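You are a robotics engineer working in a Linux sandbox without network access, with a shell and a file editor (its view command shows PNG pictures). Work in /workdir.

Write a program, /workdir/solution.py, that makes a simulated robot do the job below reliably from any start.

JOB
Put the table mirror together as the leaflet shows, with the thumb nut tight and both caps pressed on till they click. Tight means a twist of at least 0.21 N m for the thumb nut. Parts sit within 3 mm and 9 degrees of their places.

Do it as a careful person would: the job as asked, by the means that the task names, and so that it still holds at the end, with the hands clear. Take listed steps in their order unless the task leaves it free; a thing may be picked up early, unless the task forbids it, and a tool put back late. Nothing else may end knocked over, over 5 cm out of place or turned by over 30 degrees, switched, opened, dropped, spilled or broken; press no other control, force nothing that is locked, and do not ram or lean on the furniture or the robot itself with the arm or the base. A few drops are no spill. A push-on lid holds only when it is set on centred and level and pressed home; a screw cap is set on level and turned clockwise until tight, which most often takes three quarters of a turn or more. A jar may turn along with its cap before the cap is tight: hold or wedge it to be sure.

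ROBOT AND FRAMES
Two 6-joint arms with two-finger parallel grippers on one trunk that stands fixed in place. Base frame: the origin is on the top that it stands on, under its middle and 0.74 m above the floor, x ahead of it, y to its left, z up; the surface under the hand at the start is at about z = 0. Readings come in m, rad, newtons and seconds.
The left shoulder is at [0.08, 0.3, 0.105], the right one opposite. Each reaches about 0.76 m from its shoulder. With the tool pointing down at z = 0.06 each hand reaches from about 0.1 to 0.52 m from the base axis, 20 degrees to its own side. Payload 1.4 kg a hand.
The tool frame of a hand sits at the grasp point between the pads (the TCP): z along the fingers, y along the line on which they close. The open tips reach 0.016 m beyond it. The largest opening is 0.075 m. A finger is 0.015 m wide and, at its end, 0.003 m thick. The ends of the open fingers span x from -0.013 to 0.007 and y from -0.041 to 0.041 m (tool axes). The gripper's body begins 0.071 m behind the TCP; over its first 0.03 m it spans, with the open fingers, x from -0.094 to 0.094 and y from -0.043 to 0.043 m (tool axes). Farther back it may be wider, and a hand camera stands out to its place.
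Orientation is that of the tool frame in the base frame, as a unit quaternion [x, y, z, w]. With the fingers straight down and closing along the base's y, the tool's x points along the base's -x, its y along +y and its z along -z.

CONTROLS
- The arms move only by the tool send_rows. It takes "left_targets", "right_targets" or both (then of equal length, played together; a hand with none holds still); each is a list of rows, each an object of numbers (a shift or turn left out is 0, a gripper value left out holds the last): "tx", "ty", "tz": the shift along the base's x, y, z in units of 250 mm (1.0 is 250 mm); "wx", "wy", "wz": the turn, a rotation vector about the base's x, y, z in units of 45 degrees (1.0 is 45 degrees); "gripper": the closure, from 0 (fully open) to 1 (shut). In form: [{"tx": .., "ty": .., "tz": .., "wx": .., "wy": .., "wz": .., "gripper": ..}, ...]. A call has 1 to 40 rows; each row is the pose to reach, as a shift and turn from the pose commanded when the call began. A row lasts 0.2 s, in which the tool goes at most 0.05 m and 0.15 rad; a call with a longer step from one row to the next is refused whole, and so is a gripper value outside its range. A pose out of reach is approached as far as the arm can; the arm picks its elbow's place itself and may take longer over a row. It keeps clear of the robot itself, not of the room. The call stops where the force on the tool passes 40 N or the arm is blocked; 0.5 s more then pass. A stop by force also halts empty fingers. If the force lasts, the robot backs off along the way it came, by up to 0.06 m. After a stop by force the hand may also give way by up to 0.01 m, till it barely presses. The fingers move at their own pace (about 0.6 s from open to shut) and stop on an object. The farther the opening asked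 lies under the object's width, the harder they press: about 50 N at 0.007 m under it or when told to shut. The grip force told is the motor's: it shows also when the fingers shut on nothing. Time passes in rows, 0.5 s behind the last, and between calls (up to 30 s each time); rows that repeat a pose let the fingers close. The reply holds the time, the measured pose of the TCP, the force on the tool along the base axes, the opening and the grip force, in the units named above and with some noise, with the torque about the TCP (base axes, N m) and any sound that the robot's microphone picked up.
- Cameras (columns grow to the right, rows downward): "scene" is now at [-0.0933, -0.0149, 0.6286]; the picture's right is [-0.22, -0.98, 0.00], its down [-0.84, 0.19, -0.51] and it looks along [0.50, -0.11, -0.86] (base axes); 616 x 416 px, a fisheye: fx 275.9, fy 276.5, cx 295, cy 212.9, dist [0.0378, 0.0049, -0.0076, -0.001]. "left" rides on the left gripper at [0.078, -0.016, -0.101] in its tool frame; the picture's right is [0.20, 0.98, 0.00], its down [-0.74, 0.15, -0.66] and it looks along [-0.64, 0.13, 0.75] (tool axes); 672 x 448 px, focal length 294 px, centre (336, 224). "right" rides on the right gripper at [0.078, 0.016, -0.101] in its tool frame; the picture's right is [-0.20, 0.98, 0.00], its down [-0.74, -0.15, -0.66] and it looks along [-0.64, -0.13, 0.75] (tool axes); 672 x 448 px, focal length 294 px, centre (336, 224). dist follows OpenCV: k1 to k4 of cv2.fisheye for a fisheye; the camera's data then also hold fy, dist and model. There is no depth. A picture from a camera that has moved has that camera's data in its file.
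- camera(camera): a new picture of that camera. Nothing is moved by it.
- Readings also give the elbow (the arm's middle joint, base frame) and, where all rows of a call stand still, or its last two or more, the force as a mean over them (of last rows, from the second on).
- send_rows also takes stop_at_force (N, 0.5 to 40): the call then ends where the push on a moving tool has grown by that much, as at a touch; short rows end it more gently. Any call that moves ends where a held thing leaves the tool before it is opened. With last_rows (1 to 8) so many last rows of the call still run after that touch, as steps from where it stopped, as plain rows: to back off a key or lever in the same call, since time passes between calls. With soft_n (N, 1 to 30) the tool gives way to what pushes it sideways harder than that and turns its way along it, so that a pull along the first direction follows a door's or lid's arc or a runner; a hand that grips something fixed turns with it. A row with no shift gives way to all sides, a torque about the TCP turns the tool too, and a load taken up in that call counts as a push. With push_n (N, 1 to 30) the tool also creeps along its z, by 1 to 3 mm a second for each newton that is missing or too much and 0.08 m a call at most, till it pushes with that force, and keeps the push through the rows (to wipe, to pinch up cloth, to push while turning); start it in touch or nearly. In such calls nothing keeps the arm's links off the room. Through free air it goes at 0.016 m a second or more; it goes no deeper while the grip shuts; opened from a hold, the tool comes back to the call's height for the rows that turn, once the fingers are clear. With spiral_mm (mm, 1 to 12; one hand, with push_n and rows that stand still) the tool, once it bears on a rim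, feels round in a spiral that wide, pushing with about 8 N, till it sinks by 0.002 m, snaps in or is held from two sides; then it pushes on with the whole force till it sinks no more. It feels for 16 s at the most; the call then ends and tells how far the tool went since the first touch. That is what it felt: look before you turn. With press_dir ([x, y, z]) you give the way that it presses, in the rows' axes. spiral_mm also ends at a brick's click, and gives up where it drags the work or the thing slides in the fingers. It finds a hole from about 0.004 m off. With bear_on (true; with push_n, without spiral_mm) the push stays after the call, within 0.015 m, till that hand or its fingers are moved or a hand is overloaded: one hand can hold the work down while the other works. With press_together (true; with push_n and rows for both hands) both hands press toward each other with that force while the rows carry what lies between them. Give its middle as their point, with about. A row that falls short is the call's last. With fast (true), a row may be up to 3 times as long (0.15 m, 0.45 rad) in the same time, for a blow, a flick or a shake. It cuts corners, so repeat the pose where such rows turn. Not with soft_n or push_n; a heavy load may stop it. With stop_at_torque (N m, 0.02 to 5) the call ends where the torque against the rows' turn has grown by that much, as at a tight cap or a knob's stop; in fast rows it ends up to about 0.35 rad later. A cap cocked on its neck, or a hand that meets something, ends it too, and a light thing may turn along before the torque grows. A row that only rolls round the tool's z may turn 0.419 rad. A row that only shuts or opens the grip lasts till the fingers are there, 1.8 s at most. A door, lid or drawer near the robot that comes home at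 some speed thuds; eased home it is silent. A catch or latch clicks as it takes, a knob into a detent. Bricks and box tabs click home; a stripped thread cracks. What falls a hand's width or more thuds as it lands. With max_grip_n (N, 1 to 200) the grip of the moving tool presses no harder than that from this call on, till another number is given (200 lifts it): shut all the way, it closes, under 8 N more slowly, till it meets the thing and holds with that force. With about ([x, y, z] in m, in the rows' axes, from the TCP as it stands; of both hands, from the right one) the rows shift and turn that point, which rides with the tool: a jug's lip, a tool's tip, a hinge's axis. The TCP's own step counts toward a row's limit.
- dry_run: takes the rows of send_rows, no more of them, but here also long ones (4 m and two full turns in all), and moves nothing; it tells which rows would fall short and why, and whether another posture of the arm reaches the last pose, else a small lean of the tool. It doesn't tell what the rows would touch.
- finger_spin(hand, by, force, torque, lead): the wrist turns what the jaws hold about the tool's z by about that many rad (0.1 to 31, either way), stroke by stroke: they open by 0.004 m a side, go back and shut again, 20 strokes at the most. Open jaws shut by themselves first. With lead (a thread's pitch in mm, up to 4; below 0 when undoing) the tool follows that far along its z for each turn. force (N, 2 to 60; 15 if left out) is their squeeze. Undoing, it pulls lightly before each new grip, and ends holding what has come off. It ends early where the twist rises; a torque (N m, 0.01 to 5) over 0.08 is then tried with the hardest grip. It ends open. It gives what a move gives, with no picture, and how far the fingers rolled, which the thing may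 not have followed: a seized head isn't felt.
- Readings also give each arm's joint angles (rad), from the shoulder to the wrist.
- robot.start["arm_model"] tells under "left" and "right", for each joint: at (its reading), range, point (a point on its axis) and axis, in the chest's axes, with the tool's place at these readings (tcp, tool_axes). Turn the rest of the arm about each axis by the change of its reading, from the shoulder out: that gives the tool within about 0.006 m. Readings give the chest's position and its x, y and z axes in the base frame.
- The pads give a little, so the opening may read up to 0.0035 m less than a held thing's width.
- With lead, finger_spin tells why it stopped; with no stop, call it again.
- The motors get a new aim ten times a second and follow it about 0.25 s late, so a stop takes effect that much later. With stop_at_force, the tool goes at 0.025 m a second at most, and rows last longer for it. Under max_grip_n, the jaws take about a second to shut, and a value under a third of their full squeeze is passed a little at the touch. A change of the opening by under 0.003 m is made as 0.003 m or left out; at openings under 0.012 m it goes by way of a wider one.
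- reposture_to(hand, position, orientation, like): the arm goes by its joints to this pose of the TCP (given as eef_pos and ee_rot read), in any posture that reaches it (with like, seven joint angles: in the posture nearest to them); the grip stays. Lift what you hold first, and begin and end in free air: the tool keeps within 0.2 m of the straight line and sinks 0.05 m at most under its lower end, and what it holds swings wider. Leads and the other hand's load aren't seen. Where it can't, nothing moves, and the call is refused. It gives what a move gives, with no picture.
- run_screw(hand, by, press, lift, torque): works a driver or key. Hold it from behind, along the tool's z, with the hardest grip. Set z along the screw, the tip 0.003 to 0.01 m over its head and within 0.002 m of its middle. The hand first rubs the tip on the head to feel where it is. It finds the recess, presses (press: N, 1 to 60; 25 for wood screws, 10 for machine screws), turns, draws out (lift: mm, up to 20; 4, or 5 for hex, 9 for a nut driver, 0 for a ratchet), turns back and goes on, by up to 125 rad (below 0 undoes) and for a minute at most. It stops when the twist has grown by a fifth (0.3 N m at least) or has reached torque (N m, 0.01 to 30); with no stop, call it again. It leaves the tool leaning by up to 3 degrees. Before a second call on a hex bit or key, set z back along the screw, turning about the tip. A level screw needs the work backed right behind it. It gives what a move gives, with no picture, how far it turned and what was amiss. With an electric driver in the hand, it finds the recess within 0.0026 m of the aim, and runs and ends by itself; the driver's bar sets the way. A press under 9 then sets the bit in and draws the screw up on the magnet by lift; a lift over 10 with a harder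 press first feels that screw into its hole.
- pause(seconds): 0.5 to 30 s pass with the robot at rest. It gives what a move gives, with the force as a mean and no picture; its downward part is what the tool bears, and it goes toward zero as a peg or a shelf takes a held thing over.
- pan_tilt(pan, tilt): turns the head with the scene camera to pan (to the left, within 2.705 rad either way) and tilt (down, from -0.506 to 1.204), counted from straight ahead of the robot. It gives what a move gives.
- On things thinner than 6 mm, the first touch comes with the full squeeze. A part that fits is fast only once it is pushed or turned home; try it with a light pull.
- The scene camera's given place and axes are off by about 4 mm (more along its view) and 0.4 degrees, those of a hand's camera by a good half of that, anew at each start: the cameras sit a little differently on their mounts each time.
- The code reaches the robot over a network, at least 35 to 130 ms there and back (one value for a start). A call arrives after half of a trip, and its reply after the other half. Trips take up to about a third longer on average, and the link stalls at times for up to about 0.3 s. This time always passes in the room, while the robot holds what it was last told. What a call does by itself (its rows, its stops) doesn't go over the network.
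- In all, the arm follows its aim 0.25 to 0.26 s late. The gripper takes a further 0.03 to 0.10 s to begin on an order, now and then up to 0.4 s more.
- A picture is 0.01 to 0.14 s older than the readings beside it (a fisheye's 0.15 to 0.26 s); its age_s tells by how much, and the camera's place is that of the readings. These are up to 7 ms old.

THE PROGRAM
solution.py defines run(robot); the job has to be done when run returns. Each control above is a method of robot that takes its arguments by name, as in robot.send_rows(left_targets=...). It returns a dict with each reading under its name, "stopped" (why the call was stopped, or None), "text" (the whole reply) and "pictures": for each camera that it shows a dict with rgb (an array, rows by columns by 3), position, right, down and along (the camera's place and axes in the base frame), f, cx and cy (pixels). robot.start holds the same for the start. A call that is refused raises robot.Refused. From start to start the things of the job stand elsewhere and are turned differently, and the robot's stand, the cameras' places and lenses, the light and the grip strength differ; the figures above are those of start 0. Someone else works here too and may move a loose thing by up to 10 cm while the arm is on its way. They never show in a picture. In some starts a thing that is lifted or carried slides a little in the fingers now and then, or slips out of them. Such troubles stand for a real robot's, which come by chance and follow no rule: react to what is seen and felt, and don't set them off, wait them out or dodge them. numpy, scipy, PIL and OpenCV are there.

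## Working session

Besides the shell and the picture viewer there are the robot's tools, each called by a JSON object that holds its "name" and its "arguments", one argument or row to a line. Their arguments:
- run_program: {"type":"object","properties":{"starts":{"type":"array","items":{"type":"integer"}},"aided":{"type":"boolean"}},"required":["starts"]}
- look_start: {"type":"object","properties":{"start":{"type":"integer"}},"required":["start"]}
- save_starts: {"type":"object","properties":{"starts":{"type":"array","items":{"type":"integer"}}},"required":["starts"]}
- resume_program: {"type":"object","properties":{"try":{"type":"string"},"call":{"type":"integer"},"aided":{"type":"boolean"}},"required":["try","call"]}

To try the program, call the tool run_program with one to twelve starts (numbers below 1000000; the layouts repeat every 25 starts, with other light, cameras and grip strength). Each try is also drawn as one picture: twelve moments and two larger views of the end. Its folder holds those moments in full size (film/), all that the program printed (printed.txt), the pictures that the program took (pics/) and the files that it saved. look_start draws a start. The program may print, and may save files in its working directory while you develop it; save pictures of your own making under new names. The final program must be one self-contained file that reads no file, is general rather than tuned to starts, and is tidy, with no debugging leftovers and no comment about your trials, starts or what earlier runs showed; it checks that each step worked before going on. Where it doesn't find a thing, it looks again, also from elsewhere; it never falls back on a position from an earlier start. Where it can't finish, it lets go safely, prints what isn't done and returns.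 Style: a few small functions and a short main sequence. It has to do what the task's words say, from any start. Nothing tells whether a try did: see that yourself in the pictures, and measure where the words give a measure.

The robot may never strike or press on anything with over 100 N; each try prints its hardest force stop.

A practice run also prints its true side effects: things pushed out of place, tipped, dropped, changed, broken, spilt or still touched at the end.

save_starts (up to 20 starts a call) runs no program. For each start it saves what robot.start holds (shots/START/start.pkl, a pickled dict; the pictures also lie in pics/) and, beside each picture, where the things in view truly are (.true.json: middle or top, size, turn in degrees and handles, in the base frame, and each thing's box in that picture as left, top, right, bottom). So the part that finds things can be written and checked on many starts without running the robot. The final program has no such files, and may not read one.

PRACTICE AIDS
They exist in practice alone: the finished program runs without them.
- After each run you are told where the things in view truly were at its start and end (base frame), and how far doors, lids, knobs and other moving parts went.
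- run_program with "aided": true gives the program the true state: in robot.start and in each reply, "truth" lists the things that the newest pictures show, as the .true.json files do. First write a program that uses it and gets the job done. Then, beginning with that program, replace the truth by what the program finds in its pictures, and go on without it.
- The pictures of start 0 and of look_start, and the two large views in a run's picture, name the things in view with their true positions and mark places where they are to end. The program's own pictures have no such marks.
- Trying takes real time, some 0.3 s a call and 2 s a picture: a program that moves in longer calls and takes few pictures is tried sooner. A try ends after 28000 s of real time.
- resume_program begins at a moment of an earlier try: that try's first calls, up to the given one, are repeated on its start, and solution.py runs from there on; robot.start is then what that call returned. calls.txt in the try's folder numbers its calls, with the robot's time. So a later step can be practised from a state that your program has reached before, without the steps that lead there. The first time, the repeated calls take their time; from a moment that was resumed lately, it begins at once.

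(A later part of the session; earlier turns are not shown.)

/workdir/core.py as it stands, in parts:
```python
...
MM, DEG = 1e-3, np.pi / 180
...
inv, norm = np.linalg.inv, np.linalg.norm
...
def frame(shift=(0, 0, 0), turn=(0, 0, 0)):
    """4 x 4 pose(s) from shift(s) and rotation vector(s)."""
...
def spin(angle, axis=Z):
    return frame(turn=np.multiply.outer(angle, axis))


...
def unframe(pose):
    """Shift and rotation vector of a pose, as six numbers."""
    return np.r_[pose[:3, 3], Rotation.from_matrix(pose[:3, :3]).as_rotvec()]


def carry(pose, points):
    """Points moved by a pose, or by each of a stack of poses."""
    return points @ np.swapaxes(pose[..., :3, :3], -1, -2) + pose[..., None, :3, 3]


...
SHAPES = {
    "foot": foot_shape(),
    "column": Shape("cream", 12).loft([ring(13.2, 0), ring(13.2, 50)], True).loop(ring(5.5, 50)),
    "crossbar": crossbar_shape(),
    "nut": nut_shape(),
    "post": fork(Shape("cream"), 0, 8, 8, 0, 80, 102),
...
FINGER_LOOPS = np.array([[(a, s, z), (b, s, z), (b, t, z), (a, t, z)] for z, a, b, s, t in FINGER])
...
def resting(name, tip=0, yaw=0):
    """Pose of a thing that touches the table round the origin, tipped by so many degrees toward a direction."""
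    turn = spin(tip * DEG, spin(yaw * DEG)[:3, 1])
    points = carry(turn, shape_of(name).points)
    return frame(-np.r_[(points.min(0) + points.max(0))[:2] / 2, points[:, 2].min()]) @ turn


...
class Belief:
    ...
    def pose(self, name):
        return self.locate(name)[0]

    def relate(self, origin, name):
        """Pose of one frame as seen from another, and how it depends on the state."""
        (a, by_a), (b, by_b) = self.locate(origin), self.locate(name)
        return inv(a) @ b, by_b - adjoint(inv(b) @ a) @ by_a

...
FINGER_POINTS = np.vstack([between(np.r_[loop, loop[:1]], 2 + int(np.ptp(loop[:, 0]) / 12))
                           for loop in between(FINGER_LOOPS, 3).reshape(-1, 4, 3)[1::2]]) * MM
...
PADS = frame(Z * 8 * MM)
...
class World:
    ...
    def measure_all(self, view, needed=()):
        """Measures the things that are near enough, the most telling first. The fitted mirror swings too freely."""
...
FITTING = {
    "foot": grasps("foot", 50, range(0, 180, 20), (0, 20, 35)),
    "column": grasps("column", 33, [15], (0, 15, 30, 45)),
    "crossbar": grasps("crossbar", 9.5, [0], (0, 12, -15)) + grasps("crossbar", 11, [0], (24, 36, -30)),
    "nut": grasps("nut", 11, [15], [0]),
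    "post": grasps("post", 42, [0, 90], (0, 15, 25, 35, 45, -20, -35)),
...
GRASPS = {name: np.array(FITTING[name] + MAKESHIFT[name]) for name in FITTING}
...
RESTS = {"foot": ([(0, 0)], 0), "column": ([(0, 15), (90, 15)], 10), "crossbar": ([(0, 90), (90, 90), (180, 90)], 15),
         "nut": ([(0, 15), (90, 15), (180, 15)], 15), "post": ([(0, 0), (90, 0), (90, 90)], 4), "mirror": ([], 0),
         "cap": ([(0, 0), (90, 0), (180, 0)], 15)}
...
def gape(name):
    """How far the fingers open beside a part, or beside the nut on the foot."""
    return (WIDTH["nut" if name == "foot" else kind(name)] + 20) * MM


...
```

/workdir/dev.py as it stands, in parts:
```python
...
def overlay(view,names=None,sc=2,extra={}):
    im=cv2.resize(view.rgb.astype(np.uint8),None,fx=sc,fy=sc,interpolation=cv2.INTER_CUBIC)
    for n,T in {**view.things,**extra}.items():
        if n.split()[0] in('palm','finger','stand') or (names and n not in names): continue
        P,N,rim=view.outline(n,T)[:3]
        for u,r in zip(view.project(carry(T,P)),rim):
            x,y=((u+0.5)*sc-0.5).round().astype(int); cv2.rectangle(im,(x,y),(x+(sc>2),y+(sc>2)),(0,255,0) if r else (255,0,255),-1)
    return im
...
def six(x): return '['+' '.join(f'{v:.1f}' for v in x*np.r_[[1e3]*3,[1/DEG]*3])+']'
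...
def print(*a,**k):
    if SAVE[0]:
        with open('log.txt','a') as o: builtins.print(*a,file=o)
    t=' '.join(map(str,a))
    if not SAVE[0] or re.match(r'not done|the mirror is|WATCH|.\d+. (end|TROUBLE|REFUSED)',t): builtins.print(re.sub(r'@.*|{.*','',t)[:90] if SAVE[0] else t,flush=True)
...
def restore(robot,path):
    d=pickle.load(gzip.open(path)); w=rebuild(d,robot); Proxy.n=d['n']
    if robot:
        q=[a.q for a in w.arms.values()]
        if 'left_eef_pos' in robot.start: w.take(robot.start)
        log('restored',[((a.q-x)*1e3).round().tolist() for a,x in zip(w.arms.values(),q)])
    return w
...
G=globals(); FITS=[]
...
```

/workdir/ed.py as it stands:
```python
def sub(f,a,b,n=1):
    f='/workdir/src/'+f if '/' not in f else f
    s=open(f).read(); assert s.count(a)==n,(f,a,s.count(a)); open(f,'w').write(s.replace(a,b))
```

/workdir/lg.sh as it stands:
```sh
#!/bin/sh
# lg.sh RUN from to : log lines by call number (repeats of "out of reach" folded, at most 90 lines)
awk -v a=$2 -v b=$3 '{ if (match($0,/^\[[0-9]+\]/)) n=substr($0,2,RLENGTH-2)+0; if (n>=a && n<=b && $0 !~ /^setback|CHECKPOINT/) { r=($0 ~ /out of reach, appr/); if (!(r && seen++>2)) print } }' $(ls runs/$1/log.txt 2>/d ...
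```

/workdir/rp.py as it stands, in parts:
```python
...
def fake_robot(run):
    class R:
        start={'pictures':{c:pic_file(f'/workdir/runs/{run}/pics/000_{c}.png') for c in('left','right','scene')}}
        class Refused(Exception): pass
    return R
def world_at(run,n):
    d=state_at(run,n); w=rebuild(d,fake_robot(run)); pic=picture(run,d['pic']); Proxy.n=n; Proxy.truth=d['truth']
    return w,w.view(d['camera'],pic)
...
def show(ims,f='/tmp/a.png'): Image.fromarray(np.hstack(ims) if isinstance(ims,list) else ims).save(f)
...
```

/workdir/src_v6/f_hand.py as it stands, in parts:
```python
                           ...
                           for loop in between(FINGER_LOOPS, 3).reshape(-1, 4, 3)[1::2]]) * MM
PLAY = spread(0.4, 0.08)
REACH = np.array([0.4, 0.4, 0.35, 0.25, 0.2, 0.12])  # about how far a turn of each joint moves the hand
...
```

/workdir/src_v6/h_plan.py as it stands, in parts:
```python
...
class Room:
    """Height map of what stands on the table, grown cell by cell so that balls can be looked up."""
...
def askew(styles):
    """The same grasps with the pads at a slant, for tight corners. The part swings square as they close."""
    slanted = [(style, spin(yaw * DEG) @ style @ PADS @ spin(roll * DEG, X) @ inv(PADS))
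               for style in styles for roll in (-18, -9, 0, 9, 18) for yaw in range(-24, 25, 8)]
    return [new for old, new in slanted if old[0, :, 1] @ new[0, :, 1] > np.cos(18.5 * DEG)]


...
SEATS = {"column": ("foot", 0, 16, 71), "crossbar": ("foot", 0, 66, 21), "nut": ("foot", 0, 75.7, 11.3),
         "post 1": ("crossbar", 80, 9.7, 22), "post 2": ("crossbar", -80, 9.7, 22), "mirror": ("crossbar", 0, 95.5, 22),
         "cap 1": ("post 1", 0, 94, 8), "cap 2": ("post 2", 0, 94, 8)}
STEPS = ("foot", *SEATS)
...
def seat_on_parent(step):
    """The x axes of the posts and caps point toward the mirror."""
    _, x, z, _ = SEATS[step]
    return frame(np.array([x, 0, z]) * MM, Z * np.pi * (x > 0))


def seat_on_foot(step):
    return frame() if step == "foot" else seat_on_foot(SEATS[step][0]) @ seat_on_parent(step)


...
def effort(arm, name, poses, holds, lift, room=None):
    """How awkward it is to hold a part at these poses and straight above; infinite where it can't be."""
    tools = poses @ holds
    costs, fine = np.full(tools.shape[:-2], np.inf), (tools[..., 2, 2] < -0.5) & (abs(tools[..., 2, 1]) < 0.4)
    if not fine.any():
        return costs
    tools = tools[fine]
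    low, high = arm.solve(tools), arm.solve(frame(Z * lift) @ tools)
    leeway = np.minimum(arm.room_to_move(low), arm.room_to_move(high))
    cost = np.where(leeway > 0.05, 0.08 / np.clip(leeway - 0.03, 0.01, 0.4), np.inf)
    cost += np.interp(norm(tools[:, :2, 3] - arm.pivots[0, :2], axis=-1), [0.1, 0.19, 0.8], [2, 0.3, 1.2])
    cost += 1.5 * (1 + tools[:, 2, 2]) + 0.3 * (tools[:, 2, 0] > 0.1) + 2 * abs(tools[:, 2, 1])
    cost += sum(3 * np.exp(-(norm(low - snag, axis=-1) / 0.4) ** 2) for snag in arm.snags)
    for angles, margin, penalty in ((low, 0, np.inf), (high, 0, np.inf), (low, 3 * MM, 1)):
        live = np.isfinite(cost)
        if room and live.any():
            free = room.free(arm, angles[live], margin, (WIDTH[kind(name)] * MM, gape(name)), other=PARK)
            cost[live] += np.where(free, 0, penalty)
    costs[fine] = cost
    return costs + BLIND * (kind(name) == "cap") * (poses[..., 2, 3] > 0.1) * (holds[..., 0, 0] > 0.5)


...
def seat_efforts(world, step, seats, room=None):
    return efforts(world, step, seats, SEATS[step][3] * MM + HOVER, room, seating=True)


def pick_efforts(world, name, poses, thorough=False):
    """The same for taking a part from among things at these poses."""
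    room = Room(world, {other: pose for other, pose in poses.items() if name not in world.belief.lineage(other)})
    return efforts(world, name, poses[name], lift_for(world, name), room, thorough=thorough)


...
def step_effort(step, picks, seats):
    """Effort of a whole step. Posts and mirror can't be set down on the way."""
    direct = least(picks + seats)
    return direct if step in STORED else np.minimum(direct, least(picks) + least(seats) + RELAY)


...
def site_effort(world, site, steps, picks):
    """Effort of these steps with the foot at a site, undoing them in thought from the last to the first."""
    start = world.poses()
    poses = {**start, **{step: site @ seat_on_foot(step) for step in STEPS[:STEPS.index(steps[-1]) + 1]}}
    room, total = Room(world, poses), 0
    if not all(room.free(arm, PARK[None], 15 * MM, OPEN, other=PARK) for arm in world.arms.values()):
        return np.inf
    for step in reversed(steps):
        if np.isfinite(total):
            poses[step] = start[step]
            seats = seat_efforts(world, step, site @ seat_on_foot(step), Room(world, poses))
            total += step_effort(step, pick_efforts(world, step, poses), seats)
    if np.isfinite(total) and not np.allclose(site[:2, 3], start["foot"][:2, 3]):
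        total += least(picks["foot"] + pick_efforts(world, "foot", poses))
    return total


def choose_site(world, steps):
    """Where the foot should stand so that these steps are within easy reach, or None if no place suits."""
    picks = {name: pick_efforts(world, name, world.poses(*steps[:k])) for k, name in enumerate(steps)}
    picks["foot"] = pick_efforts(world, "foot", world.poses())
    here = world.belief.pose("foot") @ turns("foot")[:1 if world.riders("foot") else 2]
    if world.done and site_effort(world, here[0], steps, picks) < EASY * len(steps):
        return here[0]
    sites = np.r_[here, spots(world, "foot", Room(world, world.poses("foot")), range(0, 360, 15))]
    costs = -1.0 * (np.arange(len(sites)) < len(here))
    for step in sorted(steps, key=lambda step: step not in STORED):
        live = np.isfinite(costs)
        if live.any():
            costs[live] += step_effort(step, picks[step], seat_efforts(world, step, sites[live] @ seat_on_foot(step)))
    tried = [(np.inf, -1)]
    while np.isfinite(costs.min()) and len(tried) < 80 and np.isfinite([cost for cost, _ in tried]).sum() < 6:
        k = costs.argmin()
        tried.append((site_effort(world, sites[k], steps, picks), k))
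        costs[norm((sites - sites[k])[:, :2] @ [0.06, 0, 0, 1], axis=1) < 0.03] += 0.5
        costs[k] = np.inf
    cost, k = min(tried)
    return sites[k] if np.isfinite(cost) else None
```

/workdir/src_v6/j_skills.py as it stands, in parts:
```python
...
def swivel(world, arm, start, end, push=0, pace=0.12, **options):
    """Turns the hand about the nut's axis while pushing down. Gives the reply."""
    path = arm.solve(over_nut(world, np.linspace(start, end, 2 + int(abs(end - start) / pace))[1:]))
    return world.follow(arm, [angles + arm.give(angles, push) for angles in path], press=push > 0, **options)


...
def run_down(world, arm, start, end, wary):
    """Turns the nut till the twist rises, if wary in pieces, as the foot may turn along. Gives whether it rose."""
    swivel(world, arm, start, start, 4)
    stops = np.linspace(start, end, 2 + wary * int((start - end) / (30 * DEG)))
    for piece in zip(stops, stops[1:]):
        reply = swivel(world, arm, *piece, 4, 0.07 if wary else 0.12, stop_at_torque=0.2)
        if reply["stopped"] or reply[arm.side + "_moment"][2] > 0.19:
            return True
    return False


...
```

View /tmp/a.png

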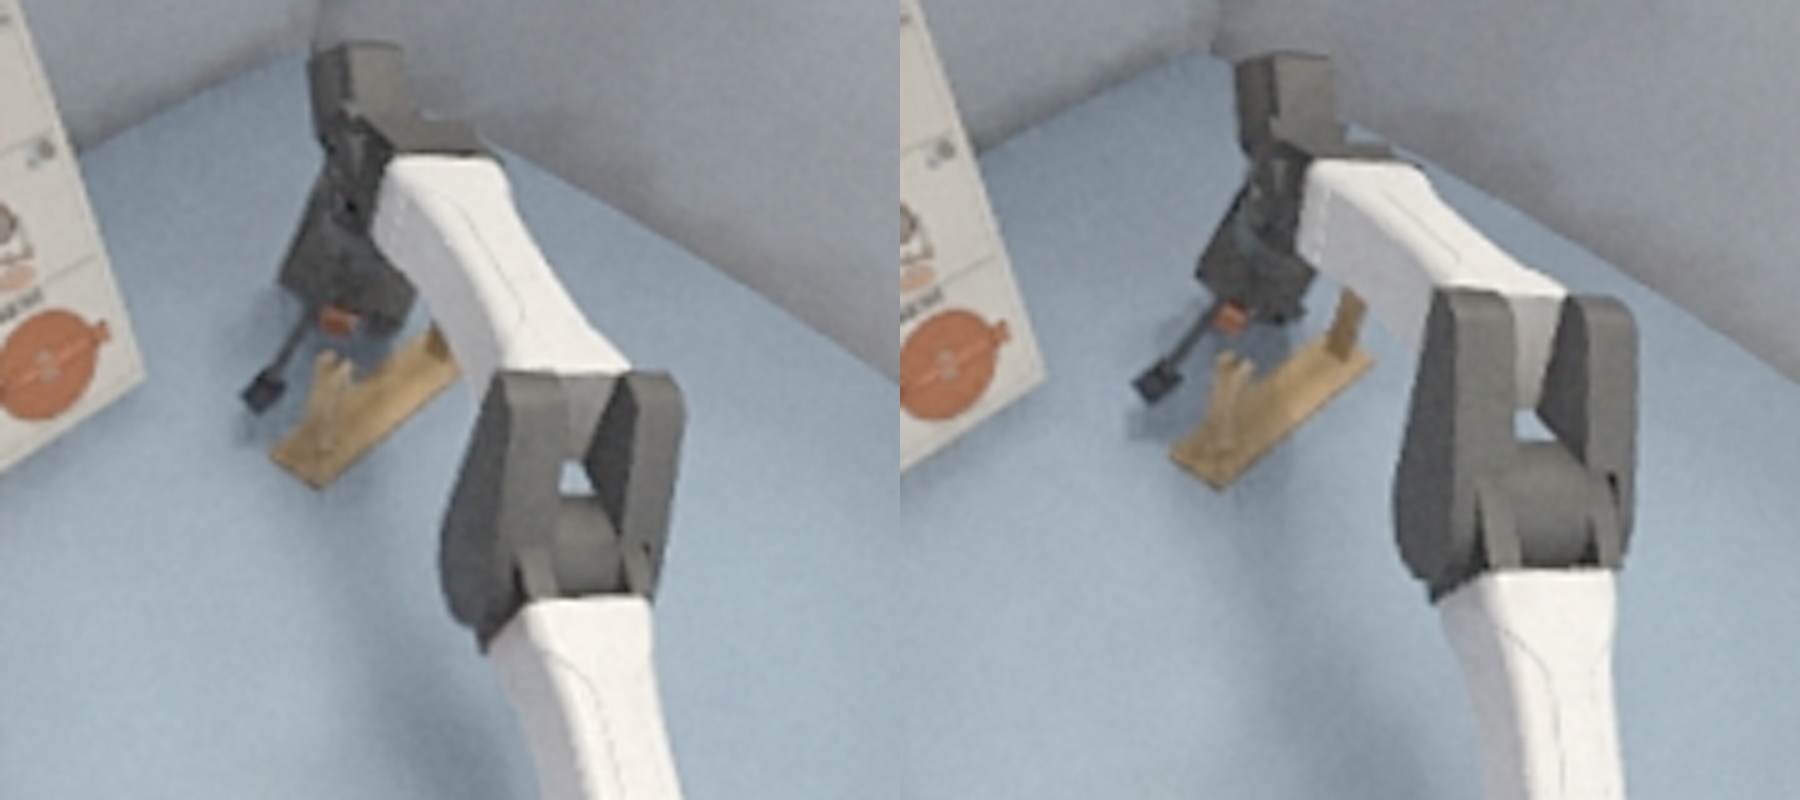

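```bash
cd /workdir; export OMP_NUM_THREADS=1; cat > t_z.py <<'E'
from rp import *
tips=FINGER_LOOPS[:2].reshape(-1,3)*MM
print(FINGER_POINTS[:,2].max())
for k in ('cap','nut','crossbar','column'):
    P=np.vstack([(tips+Y*gape(k)/2)*[1,s,1] for s in(-1,1)])
    for way in RESTS[k][0]:
        T=resting(k,*way)@GRASPS[k]; ok=(T[...,2,2]<-0.5)&(abs(T[...,2,1])<0.4); z=carry(T,P)[...,2].min(-1)*1e3; n=len(FITTING[k])
        print(k,way,'fit',np.unique(z[:n][ok[:n]].round(1)),'make',np.histogram(z[n:][ok[n:]],[-20,-2,0,1,2,3,5,99])[0])
for n in (381,387,389,401,404,411,415):
    w,v=world_at('033_start264',n); arm=w.arms['right']; P=np.vstack([(tips+Y*gape('cap')/2)*[1,s,1] for s in(-1,1)]); a=carry(w.belief.pose('right'),P)[:,2].min()*1e3; w.measure_all(v,['cap 2']); 
    print(n,round(a,1),round(carry(w.belief.pose('right'),P)[:,2].min()*1e3,1),six(unframe(w.belief.relate('cap 2','right')[0])))
E
timeout 100 python t_z.py | grep -v "^\["
```

```text
0.01135
cap (0, 0) fit [2.8 3.3 3.5 3.6 3.8 4.7] make [ 24  96 168   0  76  44  20]
cap (90, 0) fit [1.5 2.2 2.4 3.3] make [20 44 18 33 37 42 49]
cap (180, 0) fit [] make [ 88 136  44  52   8  32   0]
nut (0, 15) fit [4.3] make [168 288  96 192  12 120 120]
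nut (90, 15) fit [] make [22 24  6  8  6 20 12]
nut (180, 15) fit [] make [ 0  0  0 12  0 36 24]
crossbar (0, 90) fit [1.6 2.2 2.3 2.8 3.7] make [ 0  0  0  0  0  0 28]
crossbar (90, 90) fit [] make [0 0 0 0 2 3 5]
crossbar (180, 90) fit [] make [ 0  0  0  0  0  0 12]
column (0, 15) fit [23.5 23.8 24.8 26.3] make [  0   0   0   0   0   0 528]
column (90, 15) fit [4.7] make [26 18  6  8  4  6  6]
381 3.8 3.6 [-3.9 2.8 23.5 9.8 131.8 14.0]
387 0.1 0.9 [-4.8 -4.5 20.4 9.0 132.1 12.7]
389 -0.2 0.7 [-4.1 -0.0 20.5 9.3 132.2 13.7]
401 0.4 0.9 [-6.9 -0.8 20.8 18.8 131.1 9.1]
404 -0.1 0.8 [-6.2 -0.5 20.6 18.7 131.2 9.2]
411 -0.5 0.8 [-3.4 2.2 21.0 19.3 130.5 10.1]
415 -0.1 0.7 [-6.4 -0.8 20.1 18.3 130.9 7.8]
```

```bash
cd /workdir; export OMP_NUM_THREADS=1; python - <<'E'
from ed import sub
sub('h_plan.py','''    slanted = [(style, spin(yaw * DEG) @ style @ PADS @ spin(roll * DEG, X) @ inv(PADS))
''','''    slanted = [(style, spin(yaw * DEG) @ style @ PADS @ frame(-Z * abs(roll) / 3 * MM, X * roll * DEG) @ inv(PADS))
''')
sub('h_plan.py','''    costs, fine = np.full(tools.shape[:-2], np.inf), (tools[..., 2, 2] < -0.5) & (abs(tools[..., 2, 1]) < 0.4)
''','''    costs, slant = np.full(tools.shape[:-2], np.inf), abs(tools[..., 2, 1])
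    tips = (tools[..., 2, :3] @ TIP.T).min(-1) + tools[..., 2, 3] - slant * gape(name) / 2
    fine = (tools[..., 2, 2] < -0.5) & (slant < 0.4) & (tips > 1.4 * MM)
''')
sub('f_hand.py','''PLAY = spread''','''TIP = FINGER_LOOPS[:2, :2].reshape(-1, 3) * MM
PLAY = spread''')
sub('h_plan.py','''def seat_on_foot(step):
    return frame() if step == "foot" else seat_on_foot(SEATS[step][0]) @ seat_on_parent(step)
''','''def seat_on_foot(world, step):
    if step == "foot" or step in world.done:
        return world.belief.relate("foot", step)[0]
    return seat_on_foot(world, SEATS[step][0]) @ seat_on_parent(step)
''')
sub('h_plan.py','''    start = world.poses()
    poses = {**start, **{step: site @ seat_on_foot(step) for step in STEPS[:STEPS.index(steps[-1]) + 1]}}
''','''    start = world.poses()
    poses = {**start, **{step: site @ seat_on_foot(world, step) for step in STEPS[:STEPS.index(steps[-1]) + 1]}}
''')
sub('h_plan.py','''            poses[step] = start[step]
            seats = seat_efforts(world, step, site @ seat_on_foot(step), Room(world, poses))
''','''            place, poses[step] = poses[step], start[step]
            seats = seat_efforts(world, step, place, Room(world, poses))
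''')
sub('h_plan.py','''    picks = {name: pick_efforts(world, name, world.poses(*steps[:k])) for k, name in enumerate(steps)}
''','''    picks = {name: pick_efforts(world, name, {**world.poses("foot", *steps[:k]), name: world.belief.pose(name)})
             for k, name in enumerate(steps)}
''')
sub('h_plan.py','''            costs[live] += step_effort(step, picks[step], seat_efforts(world, step, sites[live] @ seat_on_foot(step)))
''','''            seats = seat_efforts(world, step, sites[live] @ seat_on_foot(world, step))
            costs[live] += step_effort(step, picks[step], seats)
''')
sub('j_skills.py','''    swivel(world, arm, start, start, 4)
    stops = np.linspace(start, end, 2 + wary * int((start - end) / (30 * DEG)))
    for piece in zip(stops, stops[1:]):
        reply = swivel(world, arm, *piece, 4, 0.07 if wary else 0.12, stop_at_torque=0.2)
''','''    push, pace = (8, 0.07) if wary else (4, 0.12)
    swivel(world, arm, start, start, push)
    stops = np.linspace(start, end, 2 + wary * int((start - end) / (30 * DEG)))
    for piece in zip(stops, stops[1:]):
        reply = swivel(world, arm, *piece, push, pace, stop_at_torque=0.2)
''')
E
python build.py; grep -n "seat_on_foot" *.py src/*.py | grep -v "^core\|^solution" | cut -c1-140
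cat > t_z.py <<'E'
from rp import *
for run,n in (('033_start271',305),('033_start271',364)):
    w=restore(None,f'runs/{run}/ck_{n}.pkl'); w.robot=fake_robot(run)
    steps=[s for s in SEATS if s not in w.done]; s=G['choose_site'](w,steps)
E
timeout 100 python t_z.py; echo ---262; ./lg.sh 033_start262 185 345 200 80
```

```text
t_site.py:19:        pk=pick_efforts(w,step,poses); se=seat_efforts(w,step,site@seat_on_foot(step),Room(w,poses)); c=se+pk; a,k=np.unravel_i
t_site.py:21:        poses[step]=site@seat_on_foot(step)
src/h_plan.py:162:def seat_on_foot(world, step):
src/h_plan.py:165:    return seat_on_foot(world, SEATS[step][0]) @ seat_on_parent(step)
src/h_plan.py:262:    poses = {**start, **{step: site @ seat_on_foot(world, step) for step in STEPS[:STEPS.index(steps[-1]) + 1]}}
src/h_plan.py:289:            seats = seat_efforts(world, step, sites[live] @ seat_on_foot(world, step))
[305] site [240.0 40.0 0.0 0.0 0.0 90.0] 5 6s 26.2 13.8
[364] site [280.0 -40.0 0.0 0.0 0.0 75.0] 3 3s 22.6 10.1
---262
[185] look r cro 97/52 foo 99/283 hol 97/81 pos1 84/108 col 98/54 nut 99/218 cap2 96/31 | 
[190] stroke -181 z4.8 M 0.08
[195] stroke -180 z4.3 M 0.09
[200] stroke -180 z3.8 M 0.06
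[201] look r cro 90/63 foo 97/257 hol 90/56 pos1 80/92 col 99/58 nut 96/215 | 
[206] stroke -177 z3.3 M 0.05
[211] stroke -180 z2.8 M 0.08
[216] stroke -181 z2.3 M 0.07
[217] look r cro 91/71 foo 96/280 hol 96/51 pos1 90/164 col 99/59 nut 98/229 cap2 93/16 | 
[222] stroke -178 z1.7 M 0.09
[227] stroke -180 z1.2 M 0.07
[237] stroke -180 z0.7 M 0.05 0.05 0.07 0.11 0.1 0.06
[238] look r cro 86/96 foo 92/297 !hol 58/48 p1.0 pos1 90/96 col 99/61 nut 94/214 cap2 99/31 | 
[248] stroke -179 z0.2 M 0.07 0.06 0.03 0.05 0.11 0.13
[250] shut at 0.0
[252] TROUBLE the fingers have missed the nut @ fit_part>tighten>seize
[253] look s foo 68/62 !rac 50/26 p0.3 !cro 10/61 p0.6 hol 92/55 !pos2 67/41 p0.9 mir 69/53 | 
[256] look l foo 3>25mm>80/192 cro 85/124 hol 94/111 pos2 90/90 !pos1 12/121 p0.9 col 99/65 nut 85/126 | 
[259] look r cro 87/76 foo 93/290 hol 84/59 !pos1 15/120 p0.9 pos2 87/80 col 88/55 nut 85/193 | 
[261] look r cro 86/74 foo 85/272 hol 85/55 !pos1 14/80 p0.9 pos2 99/26 col 96/75 nut 94/227 | 
[263] look r cro 89/74 foo 93/266 hol 79/56 !pos1 17/76 p0.9 pos2 99/36 col 96/73 nut 89/226 | 
[263] steered right [0.5 0.6 -0.4 -0.3 0.4 0.2] 3 calls
[263] at nut pitch 0 roll -0 up -1.0
[272] stroke -157 z0.4 M 0.06 0.1 0.06 0.1 0.07 0.06
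[273] look r cro 92/86 foo 94/279 hol 89/83 pos2 94/202 !pos1 30/53 p0.9 col 99/75 nut 83/225 cap2 95/69 cap1 95/68 | 
[280] stroke -77 z0.0 M 0.15 0.19 0.3
[281] look r !cro 23/41 p0.7 !foo 44/280 p0.9 hol 85/106 pos2 83/94 col 82/30 nut 94/220 cap2 97/101 | 
[281] TROUBLE the foot is not where it should be @ fit_part>tighten>look
[282] look s !foo 58/61 p0.8 !rac 29/32 p0.2 !cro 20/31 p0.4 hol 83/55 pos2 76/40 !mir 53/59 p0.5 col 87/15 cap2 94/41 | 
[284] look r foo 15>2mm>85/245 cro 91/72 hol 94/88 pos1 80/98 pos2 77/75 col 78/24 nut 83/160 cap2 96/67 | 
[286] look r cro 89/86 foo 92/257 hol 89/132 pos1 87/105 col 92/62 nut 87/192 | 
[288] look r cro 89/86 foo 89/275 hol 92/98 pos1 76/114 col 98/80 nut 85/225 | 
[290] look r cro 79/86 foo 90/286 hol 90/94 pos1 75/116 col 95/80 nut 93/229 | 
[290] steered right [-0.6 -0.4 0.5 -0.1 0.0 0.0] 3 calls
[290] at nut pitch -0 roll -0 up -1.0
[293] send_rows STOP stopped in row 3 (right hand): the torque grew by the amount asked; the commanded pose is now the measured one
[294] stroke -3 z0.0 M -0.25
[295] look r cro 91/87 foo 90/280 hol 94/95 pos1 87/116 col 96/81 nut 95/225 | 
[306] stroke -1 z0.0 M 0.03 0.05 0.02 0.04 0.06 0.05 -0.05 0.22 0.44
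[309] look r cro 93/80 foo 99/254 hol 98/101 pos1 74/136 col 84/33 nut 93/191 cap2 98/142 cap1 98/76 | 
done: nut
[310] look s foo 75>1mm>86/75 !cro 38/34 p0.9 hol 86/76 pos2 83/41 !mir 39/32 p0.3 col 83/19 cap2 94/41 !nut 56/34 p0.6 | 
[310] site [140.0 -40.0 0.0 -0.0 -0.0 -90.0] 5 4s 21.3 12.5
[310] choice right 3 1.5
[312] look r cro 81/84 foo 94/258 hol 87/83 pos1 90/117 pos2 80/81 col 99/60 nut 90/191 | 
[314] look r cro 75/81 foo 85/277 hol 82/80 pos1 91/68 pos2 87/98 col 99/76 nut 94/225 | 
[314] steered right [1.2 0.5 -1.1 -0.0 0.1 -0.2] 1 calls
[314] at foot pitch 0 roll -0 up -1.0
[317] look r cro 86/88 foo 87/277 hol 90/77 pos1 70/112 pos2 78/91 col 99/76 nut 95/157 | 
[317] in hand foot [-1.3 -0.2 1.1 -0.0 -0.0 0.4] w28.1
[319] look r cro 92/88 foo 99/275 hol 95/78 !pos2 50/50 p0.8 pos1 70/45 col 99/76 nut 90/159 cap2 97/73 | 
[321] look r cro 89/86 foo 95/274 hol 94/94 !pos2 36/28 p1.0 !pos1 59/36 p1.0 col 99/75 nut 95/163 cap2 86/76 | 
[321] steered foot [0.2 -2.1 1.9 -0.4 0.9 -0.1] 3 calls
[325] lowered foot [-2.0 0.3 2.3 0.1 -0.2 0.1]
[328] look r foo 97/238 cro 90/83 hol 95/119 pos1 70/112 !col 45/57 p0.5 nut 95/179 cap2 96/37 | 
[328] released foot None [1.7 0.4 0.0 -0.1 -0.0 -0.1]
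[328] choice right 1 1.7
[330] look r foo 90/283 pos1 59>5mm>78/147 hol 95/78 cro 86/85 pos2 80/176 col 65/110 nut 73/182 | 
[332] look r pos1 75/157 foo 91/209 hol 92/118 cro 64/116 pos2 82/115 !col 57/122 p0.4 nut 86/31 | 
[335] look r pos1 77/162 foo 89/197 hol 93/113 !cro 61/93 p1.0 !pos2 51/84 p0.8 col 66/106 | 
[338] look r pos1 84/164 hol 89/95 foo 84/195 !cro 59/92 p1.0 !pos2 56/104 p0.8 col 64/106 | 
[341] steered right [-0.5 -1.6 -1.3 0.3 -0.0 -0.1] 10 calls
[341] at post 1 pitch 15 roll 0 up -1.0
[344] look r pos1 85/135 foo 83/212 hol 96/107 cro 72/121 !col 53/132 p0.4 nut 65/89 | 
[344] in hand post 1 [-0.6 -0.0 1.3 -0.6 -0.5 0.0] w15.1
```

```bash
cd /workdir; export OMP_NUM_THREADS=1; cat > t_x.py <<'E'
from rp import *
ims=[]
for n in (238,253,256,259,273,281,286):
    w,v=world_at('033_start262',n); b=w.belief; print(n,'foot',six(unframe(b.pose('foot'))),'bar',six(unframe(b.pose('crossbar'))),'post',b.pose('post 1')[:2,3],'gap',round(cdist(carry(b.pose('crossbar'),SHAPES['crossbar'].points),carry(b.pose('post 1'),SHAPES['post'].points)).min()*1e3))
    if n in(238,256,259,281): ims.append(np.uint8(255*(overlay(v,['post 1','crossbar','foot'],1)/255)**0.7))
show(np.vstack([np.hstack(ims[:2]),np.hstack(ims[2:])]))
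E
timeout 100 python t_x.py | grep -v "^\["; grep site runs/033_start262/log.txt; sed -n 246,253p runs/033_start262/calls.txt
```

```text
238 foot [205.3 -38.7 0.0 -0.1 0.1 -96.7] bar [205.4 -38.7 66.1 -0.1 0.1 -96.8] post [0.28 0.06] gap 43
253 foot [208.6 -38.6 0.0 -0.1 0.1 -100.6] bar [208.6 -38.3 66.3 0.0 0.2 -101.0] post [0.28 0.06] gap 34
256 foot [208.6 -38.3 0.0 -0.1 0.1 -99.2] bar [208.6 -38.1 66.3 0.0 0.2 -99.6] post [0.28 0.06] gap 36
259 foot [230.8 -28.4 0.0 -0.1 0.1 -120.4] bar [230.9 -28.0 66.3 -0.7 -0.3 -115.2] post [0.28 0.06] gap 0
273 foot [230.6 -28.1 0.1 -0.1 0.1 -120.9] bar [230.8 -28.1 66.1 -0.1 -0.1 -117.8] post [0.28 0.06] gap 0
281 foot [230.5 -28.4 0.1 -0.1 0.1 -120.9] bar [230.6 -28.4 66.2 -0.2 0.1 -117.9] post [0.28 0.06] gap 0
286 foot [228.1 -25.6 0.1 -0.1 0.1 -143.3] bar [228.0 -25.4 66.5 -0.4 0.4 -137.8] post [0.28 0.06] gap 5
[42] site [200.0 -40.0 0.0 -0.0 -0.0 -90.0] 8 9s 22.4 22.4
[63] site stay 8 1s 21.0 21.0
[310] site [140.0 -40.0 0.0 -0.0 -0.0 -90.0] 5 4s 21.3 12.5
[390] site stay 3 0s 7.9 7.9
246 557.4 s send_rows
247 560.4 s send_rows
248 561.5 s send_rows
249 568.1 s send_rows
250 569.5 s send_rows
251 571.0 s send_rows
252 572.6 s send_rows
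253 572.7 s camera
```

View /tmp/a.png

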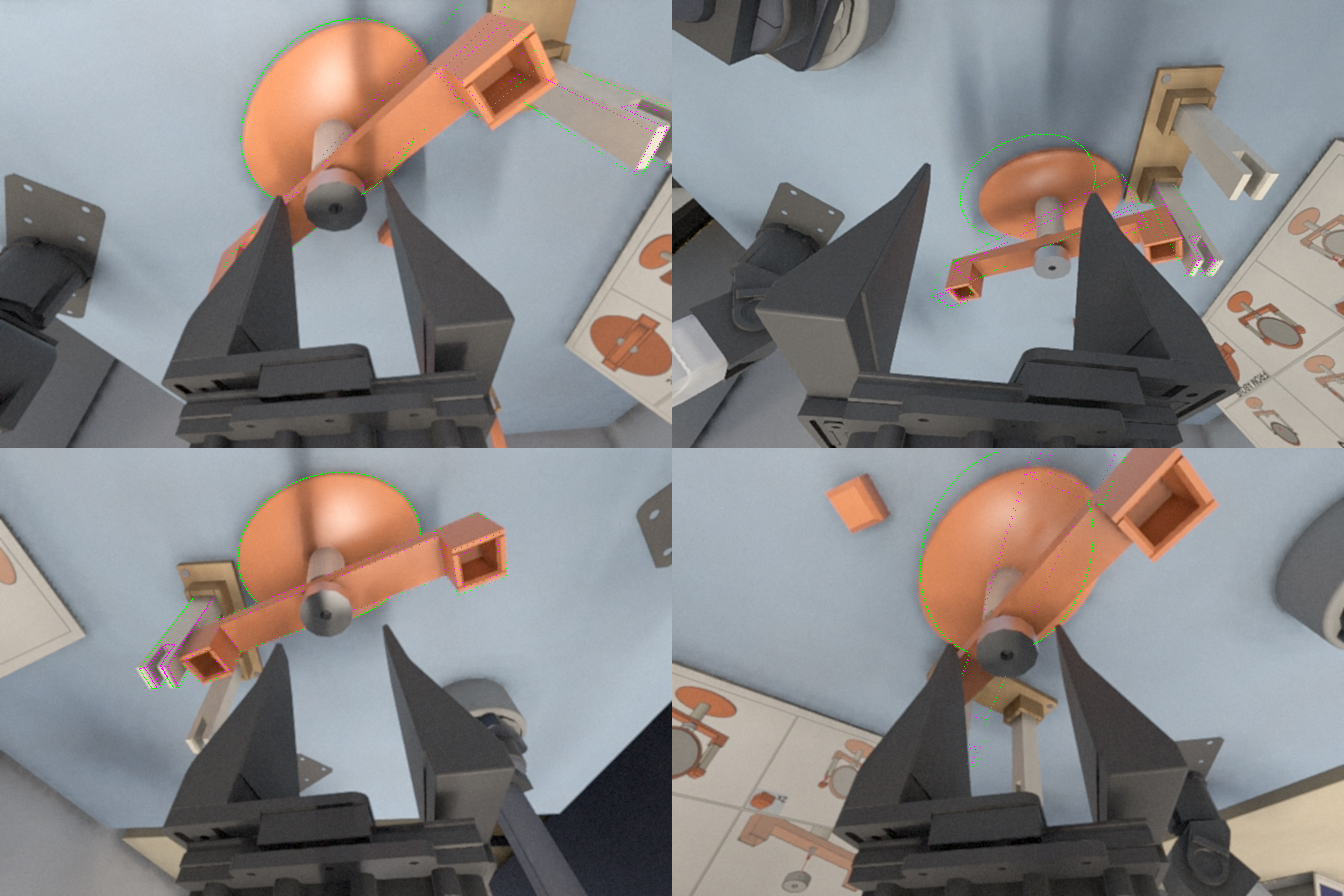

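```bash
cd /workdir; echo ---256; ./lg.sh 033_start256 355 497 210 90; echo ---262; ./lg.sh 033_start262 415 515 170 60 | grep -v look
```

```text
---256
[355] look r pos2 89/148 mir 69/107 cro 91/92 pos1 92/60 nut 98/22 | 
[355] released mirror crossbar [0.2 0.7 0.2 0.2 0.7 0.3]
done: mirror
[356] look s foo 88/67 cro 89/46 !pos2 59/41 p0.8 !rac 68/42 p0.5 pos1 79/32 hol 82/65 !nut 67/25 p0.0 cap1 99/15 | 
[356] choice left 5 3.6
[359] look l rac 71>2mm>84/117 cap1 1>3mm>83/138 | 
[361] look l rac 84/161 cap1 87/183 | 
[364] look l rac 67>1mm>80/155 !cap1 29/149 p0.5 | 
[364] TROUBLE the cap 1 is not where it should be @ fit_part>fetch>pick>reach_for>steer>look
[365] look s foo 88/67 cro 86/47 !pos2 60/43 p0.9 rac 73/116 pos1 80/31 hol 66/65 !nut 67/25 p0.0 | 
[367] look l cap1 36>15mm>95/82 | 
[367] choice left 5 3.6
[369] look l rac 84/115 cap1 15>5mm>84/114 | 
[371] look l rac 77>2mm>90/213 cap1 73>2mm>94/192 | 
[373] look l rac 80/119 !cap1 40/142 p0.5 | 
[373] TROUBLE the cap 1 is not where it should be @ fit_part>fetch>pick>reach_for>steer>look
[374] look s foo 89/67 cro 89/46 !pos2 60/43 p0.9 rac 75/116 pos1 86/31 hol 67/65 !nut 67/25 p0.0 | 
[376] look l rac 25>15mm>72/145 cap1 13>13mm>96/99 | 
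[376] choice left 5 3.6
[378] look l rac 12>7mm>71/118 cap1 15>11mm>89/130 | 
[380] look l rac 48>20mm>75/191 cap1 43>4mm>87/169 | 
[382] look l rac 82/193 !cap1 41/159 p0.5 | 
[382] TROUBLE the cap 1 is not where it should be @ fit_part>fetch>pick>reach_for>steer>look
[383] look s foo 88/67 cro 85/48 !pos2 60/43 p0.9 rac 68>2mm>79/117 pos1 89/30 !hol 66/65 p0.6 !nut 67/25 p0.0 | 
[385] look l foo 71/65 cap1 79/93 | 
[385] choice left 5 3.6
[387] look l rac 85/118 cap1 85/139 | 
[389] look l rac 89/117 cap1 87/164 | 
[389] steered left [1.5 0.1 -0.9 0.0 0.5 -0.1] 1 calls
[389] at cap 1 pitch 38 roll 0 up -0.8
[392] look l rac 83/183 cap1 83/115 | 
[392] in hand cap 1 [-1.7 -0.1 0.9 0.1 -0.3 -0.2] w21.4
[394] look l pos1 89/115 foo 99/95 cro 96/94 cap1 87/73 pos2 75/36 col 88/41 nut 86/39 | 
[397] look l pos1 96/107 foo 80/113 cro 98/91 cap1 89/77 !pos2 59/34 p1.0 col 82/44 nut 77/36 | 
[398] steered cap 1 [0.4 -0.2 1.4 0.1 -0.4 0.2] 5 calls
[401] lowered cap 1 [0.4 0.3 8.7 1.6 -0.1 0.1]
[402] look l pos1 89/156 foo 98/114 cro 97/47 cap1 74>3mm>88/68 col 81/46 !nut 57/38 p0.6 | 
[405] look l pos1 96/202 foo 99/102 cap1 70>2mm>95/90 !nut 71/25 p0.8 | 
[405] released cap 1 post 1 [2.0 -1.4 2.4 0.9 21.2 2.3]
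[405] TROUBLE the cap 1 does not sit right @ fit_part
[406] look s foo 98/62 cro 91/50 pos2 67/57 rac 78/150 hol 73/58 cap1 81/37 | 
[406] choice left 5 4.2
[408] look l pos1 93/113 foo 97/175 cro 99/39 cap1 17>1mm>93/61 nut 87/37 | 
[410] look l pos1 99/97 foo 86/214 hol 99/57 cro 99/50 pos2 77/110 cap1 36>4mm>88/57 nut 79/28 | 
[413] look l pos1 79/167 foo 91/229 cro 94/26 pos2 89/102 cap1 7>6mm>72/107 | 
[416] look l pos1 95/86 foo 99/126 cro 99/45 cap1 40>3mm>77/57 pos2 92/114 col 81/49 nut 74/49 | 
[417] steered left [0.5 -1.2 -0.3 -0.2 0.1 -0.2] 8 calls
[417] at cap 1 pitch 38 roll 0 up -0.8
[420] look l !pos1 64/110 p0.8 foo 99/81 cro 94/97 cap1 50>3mm>95/84 pos2 82/99 col 99/35 nut 80/49 | 
[420] in hand cap 1 [-0.2 0.0 2.4 -0.0 15.8 0.7] w21.4
[420] halfway [238.5 219.1 3.0 -19.6 -5.3 -148.9] [240.0 220.0 0.0 -0.0 -0.0 -150.0]
[422] look l !hol 64/30 p1.0 cap1 88/113 | 
[424] look l hol 69/43 cap1 91/143 | 
[424] steered cap 1 [-1.1 -0.4 -1.2 -0.4 -0.3 0.7] 3 calls
[428] lowered cap 1 [-0.0 -0.2 2.7 0.8 -0.2 -0.6]
[431] look l hol 82/72 cap1 90/151 | 
[431] released cap 1 None [0.3 0.4 -0.0 -0.0 -0.0 -2.0]
[431] choice left 1 2.8
[433] look l hol 92/134 foo 80/216 pos1 95/87 cro 76/112 cap1 93/155 col 98/97 !nut 63/111 p0.3 | 
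[435] look l hol 89/125 foo 84/207 pos1 85/54 cro 86/149 cap1 88/167 col 86/124 !nut 60/103 p0.5 | 
[437] look l hol 91/117 foo 94/200 pos1 91/48 cro 82/169 cap1 86/166 col 89/127 nut 68/73 | 
[437] steered left [0.6 0.5 0.2 -0.1 -0.0 -0.1] 3 calls
[437] at cap 1 pitch 22 roll 0 up -0.9
[440] look l !hol 64/119 p0.9 foo 86/233 pos1 94/82 cro 94/103 cap1 98/111 col 97/109 !nut 47/124 p0.3 | 
[440] in hand cap 1 [-0.4 0.0 -1.0 -0.1 1.0 0.1] w21.8
[442] look l pos1 87/140 foo 99/158 cro 94/85 cap1 84/69 col 74/32 nut 72/33 | 
[445] look l pos1 96/140 foo 86/200 cro 99/31 cap1 82/48 col 88/37 !nut 66/39 p0.5 | 
[445] steered cap 1 [0.3 -0.5 0.5 0.4 0.0 0.3] 4 calls
[449] lowered cap 1 [-1.7 -0.6 1.3 0.4 0.8 0.6]
[452] look l pos1 88/146 foo 86/186 cro 97/45 pos2 81/52 cap1 91/57 col 81/33 nut 76/36 | 
[452] released cap 1 post 1 [0.1 0.8 -0.6 0.5 -0.3 0.6]
[452] choice left 32 0.9
[454] look l pos1 95/135 foo 92/45 cro 98/73 pos2 99/67 cap1 96/73 col 95/26 nut 93/69 | 
[456] look l pos1 96/149 foo 92/50 cro 96/90 pos2 96/67 cap1 98/75 col 98/34 nut 94/72 | 
[458] steered left [-1.9 1.3 -1.4 -0.4 -0.1 0.2] 5 calls
[459] send_rows  heard: snap
done: cap 1
[462] look s foo 99/64 cro 82/48 !pos2 66/38 p0.8 rac 79/147 hol 82/57 !cap1 67/41 p0.7 !nut 57/25 p0.0 | 
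[462] choice right 2 3.1
[466] look r rac 95/145 cap2 91/155 | 
[468] look r rac 97/210 cap2 95/162 | 
[470] look r rac 94/212 cap2 91/170 | 
[470] steered right [0.1 -0.1 0.1 0.0 -0.0 0.1] 3 calls
[470] at cap 2 pitch 30 roll 0 up -0.9
[473] look r rac 93/137 cap2 94/118 | 
[473] in hand cap 2 [0.1 -0.0 -0.2 0.1 0.3 -0.0] w21.6
[475] look r pos2 88/108 foo 99/124 cro 92/97 cap2 92/71 pos1 80/47 col 99/40 nut 83/43 | 
[477] look r pos2 94/84 foo 97/156 cro 83/48 cap2 94/62 col 87/43 nut 91/41 | 
[477] steered cap 2 [-0.3 0.2 -0.7 -0.3 0.5 0.1] 3 calls
[481] lowered cap 2 [1.1 1.1 1.8 0.7 -1.2 -0.3]
---262
[420] steered mirror [-0.5 0.7 -1.0 0.3 0.0 -0.1] 5 calls
[425] lowered mirror [0.9 -0.0 2.1 -0.4 -0.5 -0.0]
[428] released mirror crossbar [-0.1 -0.2 0.5 -0.2 -0.7 0.5]
done: mirror
[429] choice right 2 3.0
[435] steered right [-0.6 0.6 0.5 -0.2 -0.1 -0.0] 3 calls
[435] at cap 1 pitch 30 roll 0 up -0.9
[438] in hand cap 1 [0.3 -0.1 -0.6 0.2 0.7 -0.0] w21.7
[445] steered cap 1 [-0.2 -0.6 0.1 -0.0 0.2 -0.3] 6 calls
[449] lowered cap 1 [0.2 -0.0 2.2 0.8 -1.1 -0.1]
[452] released cap 1 post 1 [1.3 -0.3 -0.2 0.7 0.4 1.4]
[452] choice right 55 0.8
[456] steered right [-0.6 0.6 0.5 -0.1 0.5 -0.2] 3 calls
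[461] send_rows  heard: snap
done: cap 1
[464] choice left 1 2.8
[472] steered left [0.2 0.2 -0.1 -0.1 -0.1 -0.1] 3 calls
[472] at cap 2 pitch 22 roll 0 up -0.9
[475] in hand cap 2 [-0.4 -0.0 0.2 0.2 0.9 -0.2] w21.7
[482] steered cap 2 [0.2 0.2 -1.0 -0.1 -0.0 0.0] 6 calls
[485] lowered cap 2 [1.0 -2.8 9.4 -1.7 -0.3 0.5]
[490] steered cap 2 [0.3 0.2 -0.9 0.2 -0.1 0.0] 3 calls
[493] lowered cap 2 [0.2 -1.9 10.0 -1.0 -0.2 0.1]
[499] steered cap 2 [0.4 -0.0 0.0 0.3 -0.2 -0.2] 4 calls
[503] lowered cap 2 [0.6 0.2 2.8 -1.0 -0.1 -0.0]
[506] released cap 2 post 2 [0.5 0.2 0.3 0.0 0.1 -0.6]
[506] choice left 8 0.9
[509] send_rows  heard: snap
[510] steered left [-0.1 -0.6 0.3 -0.1 -0.6 0.1] 3 calls
done: cap 2
```

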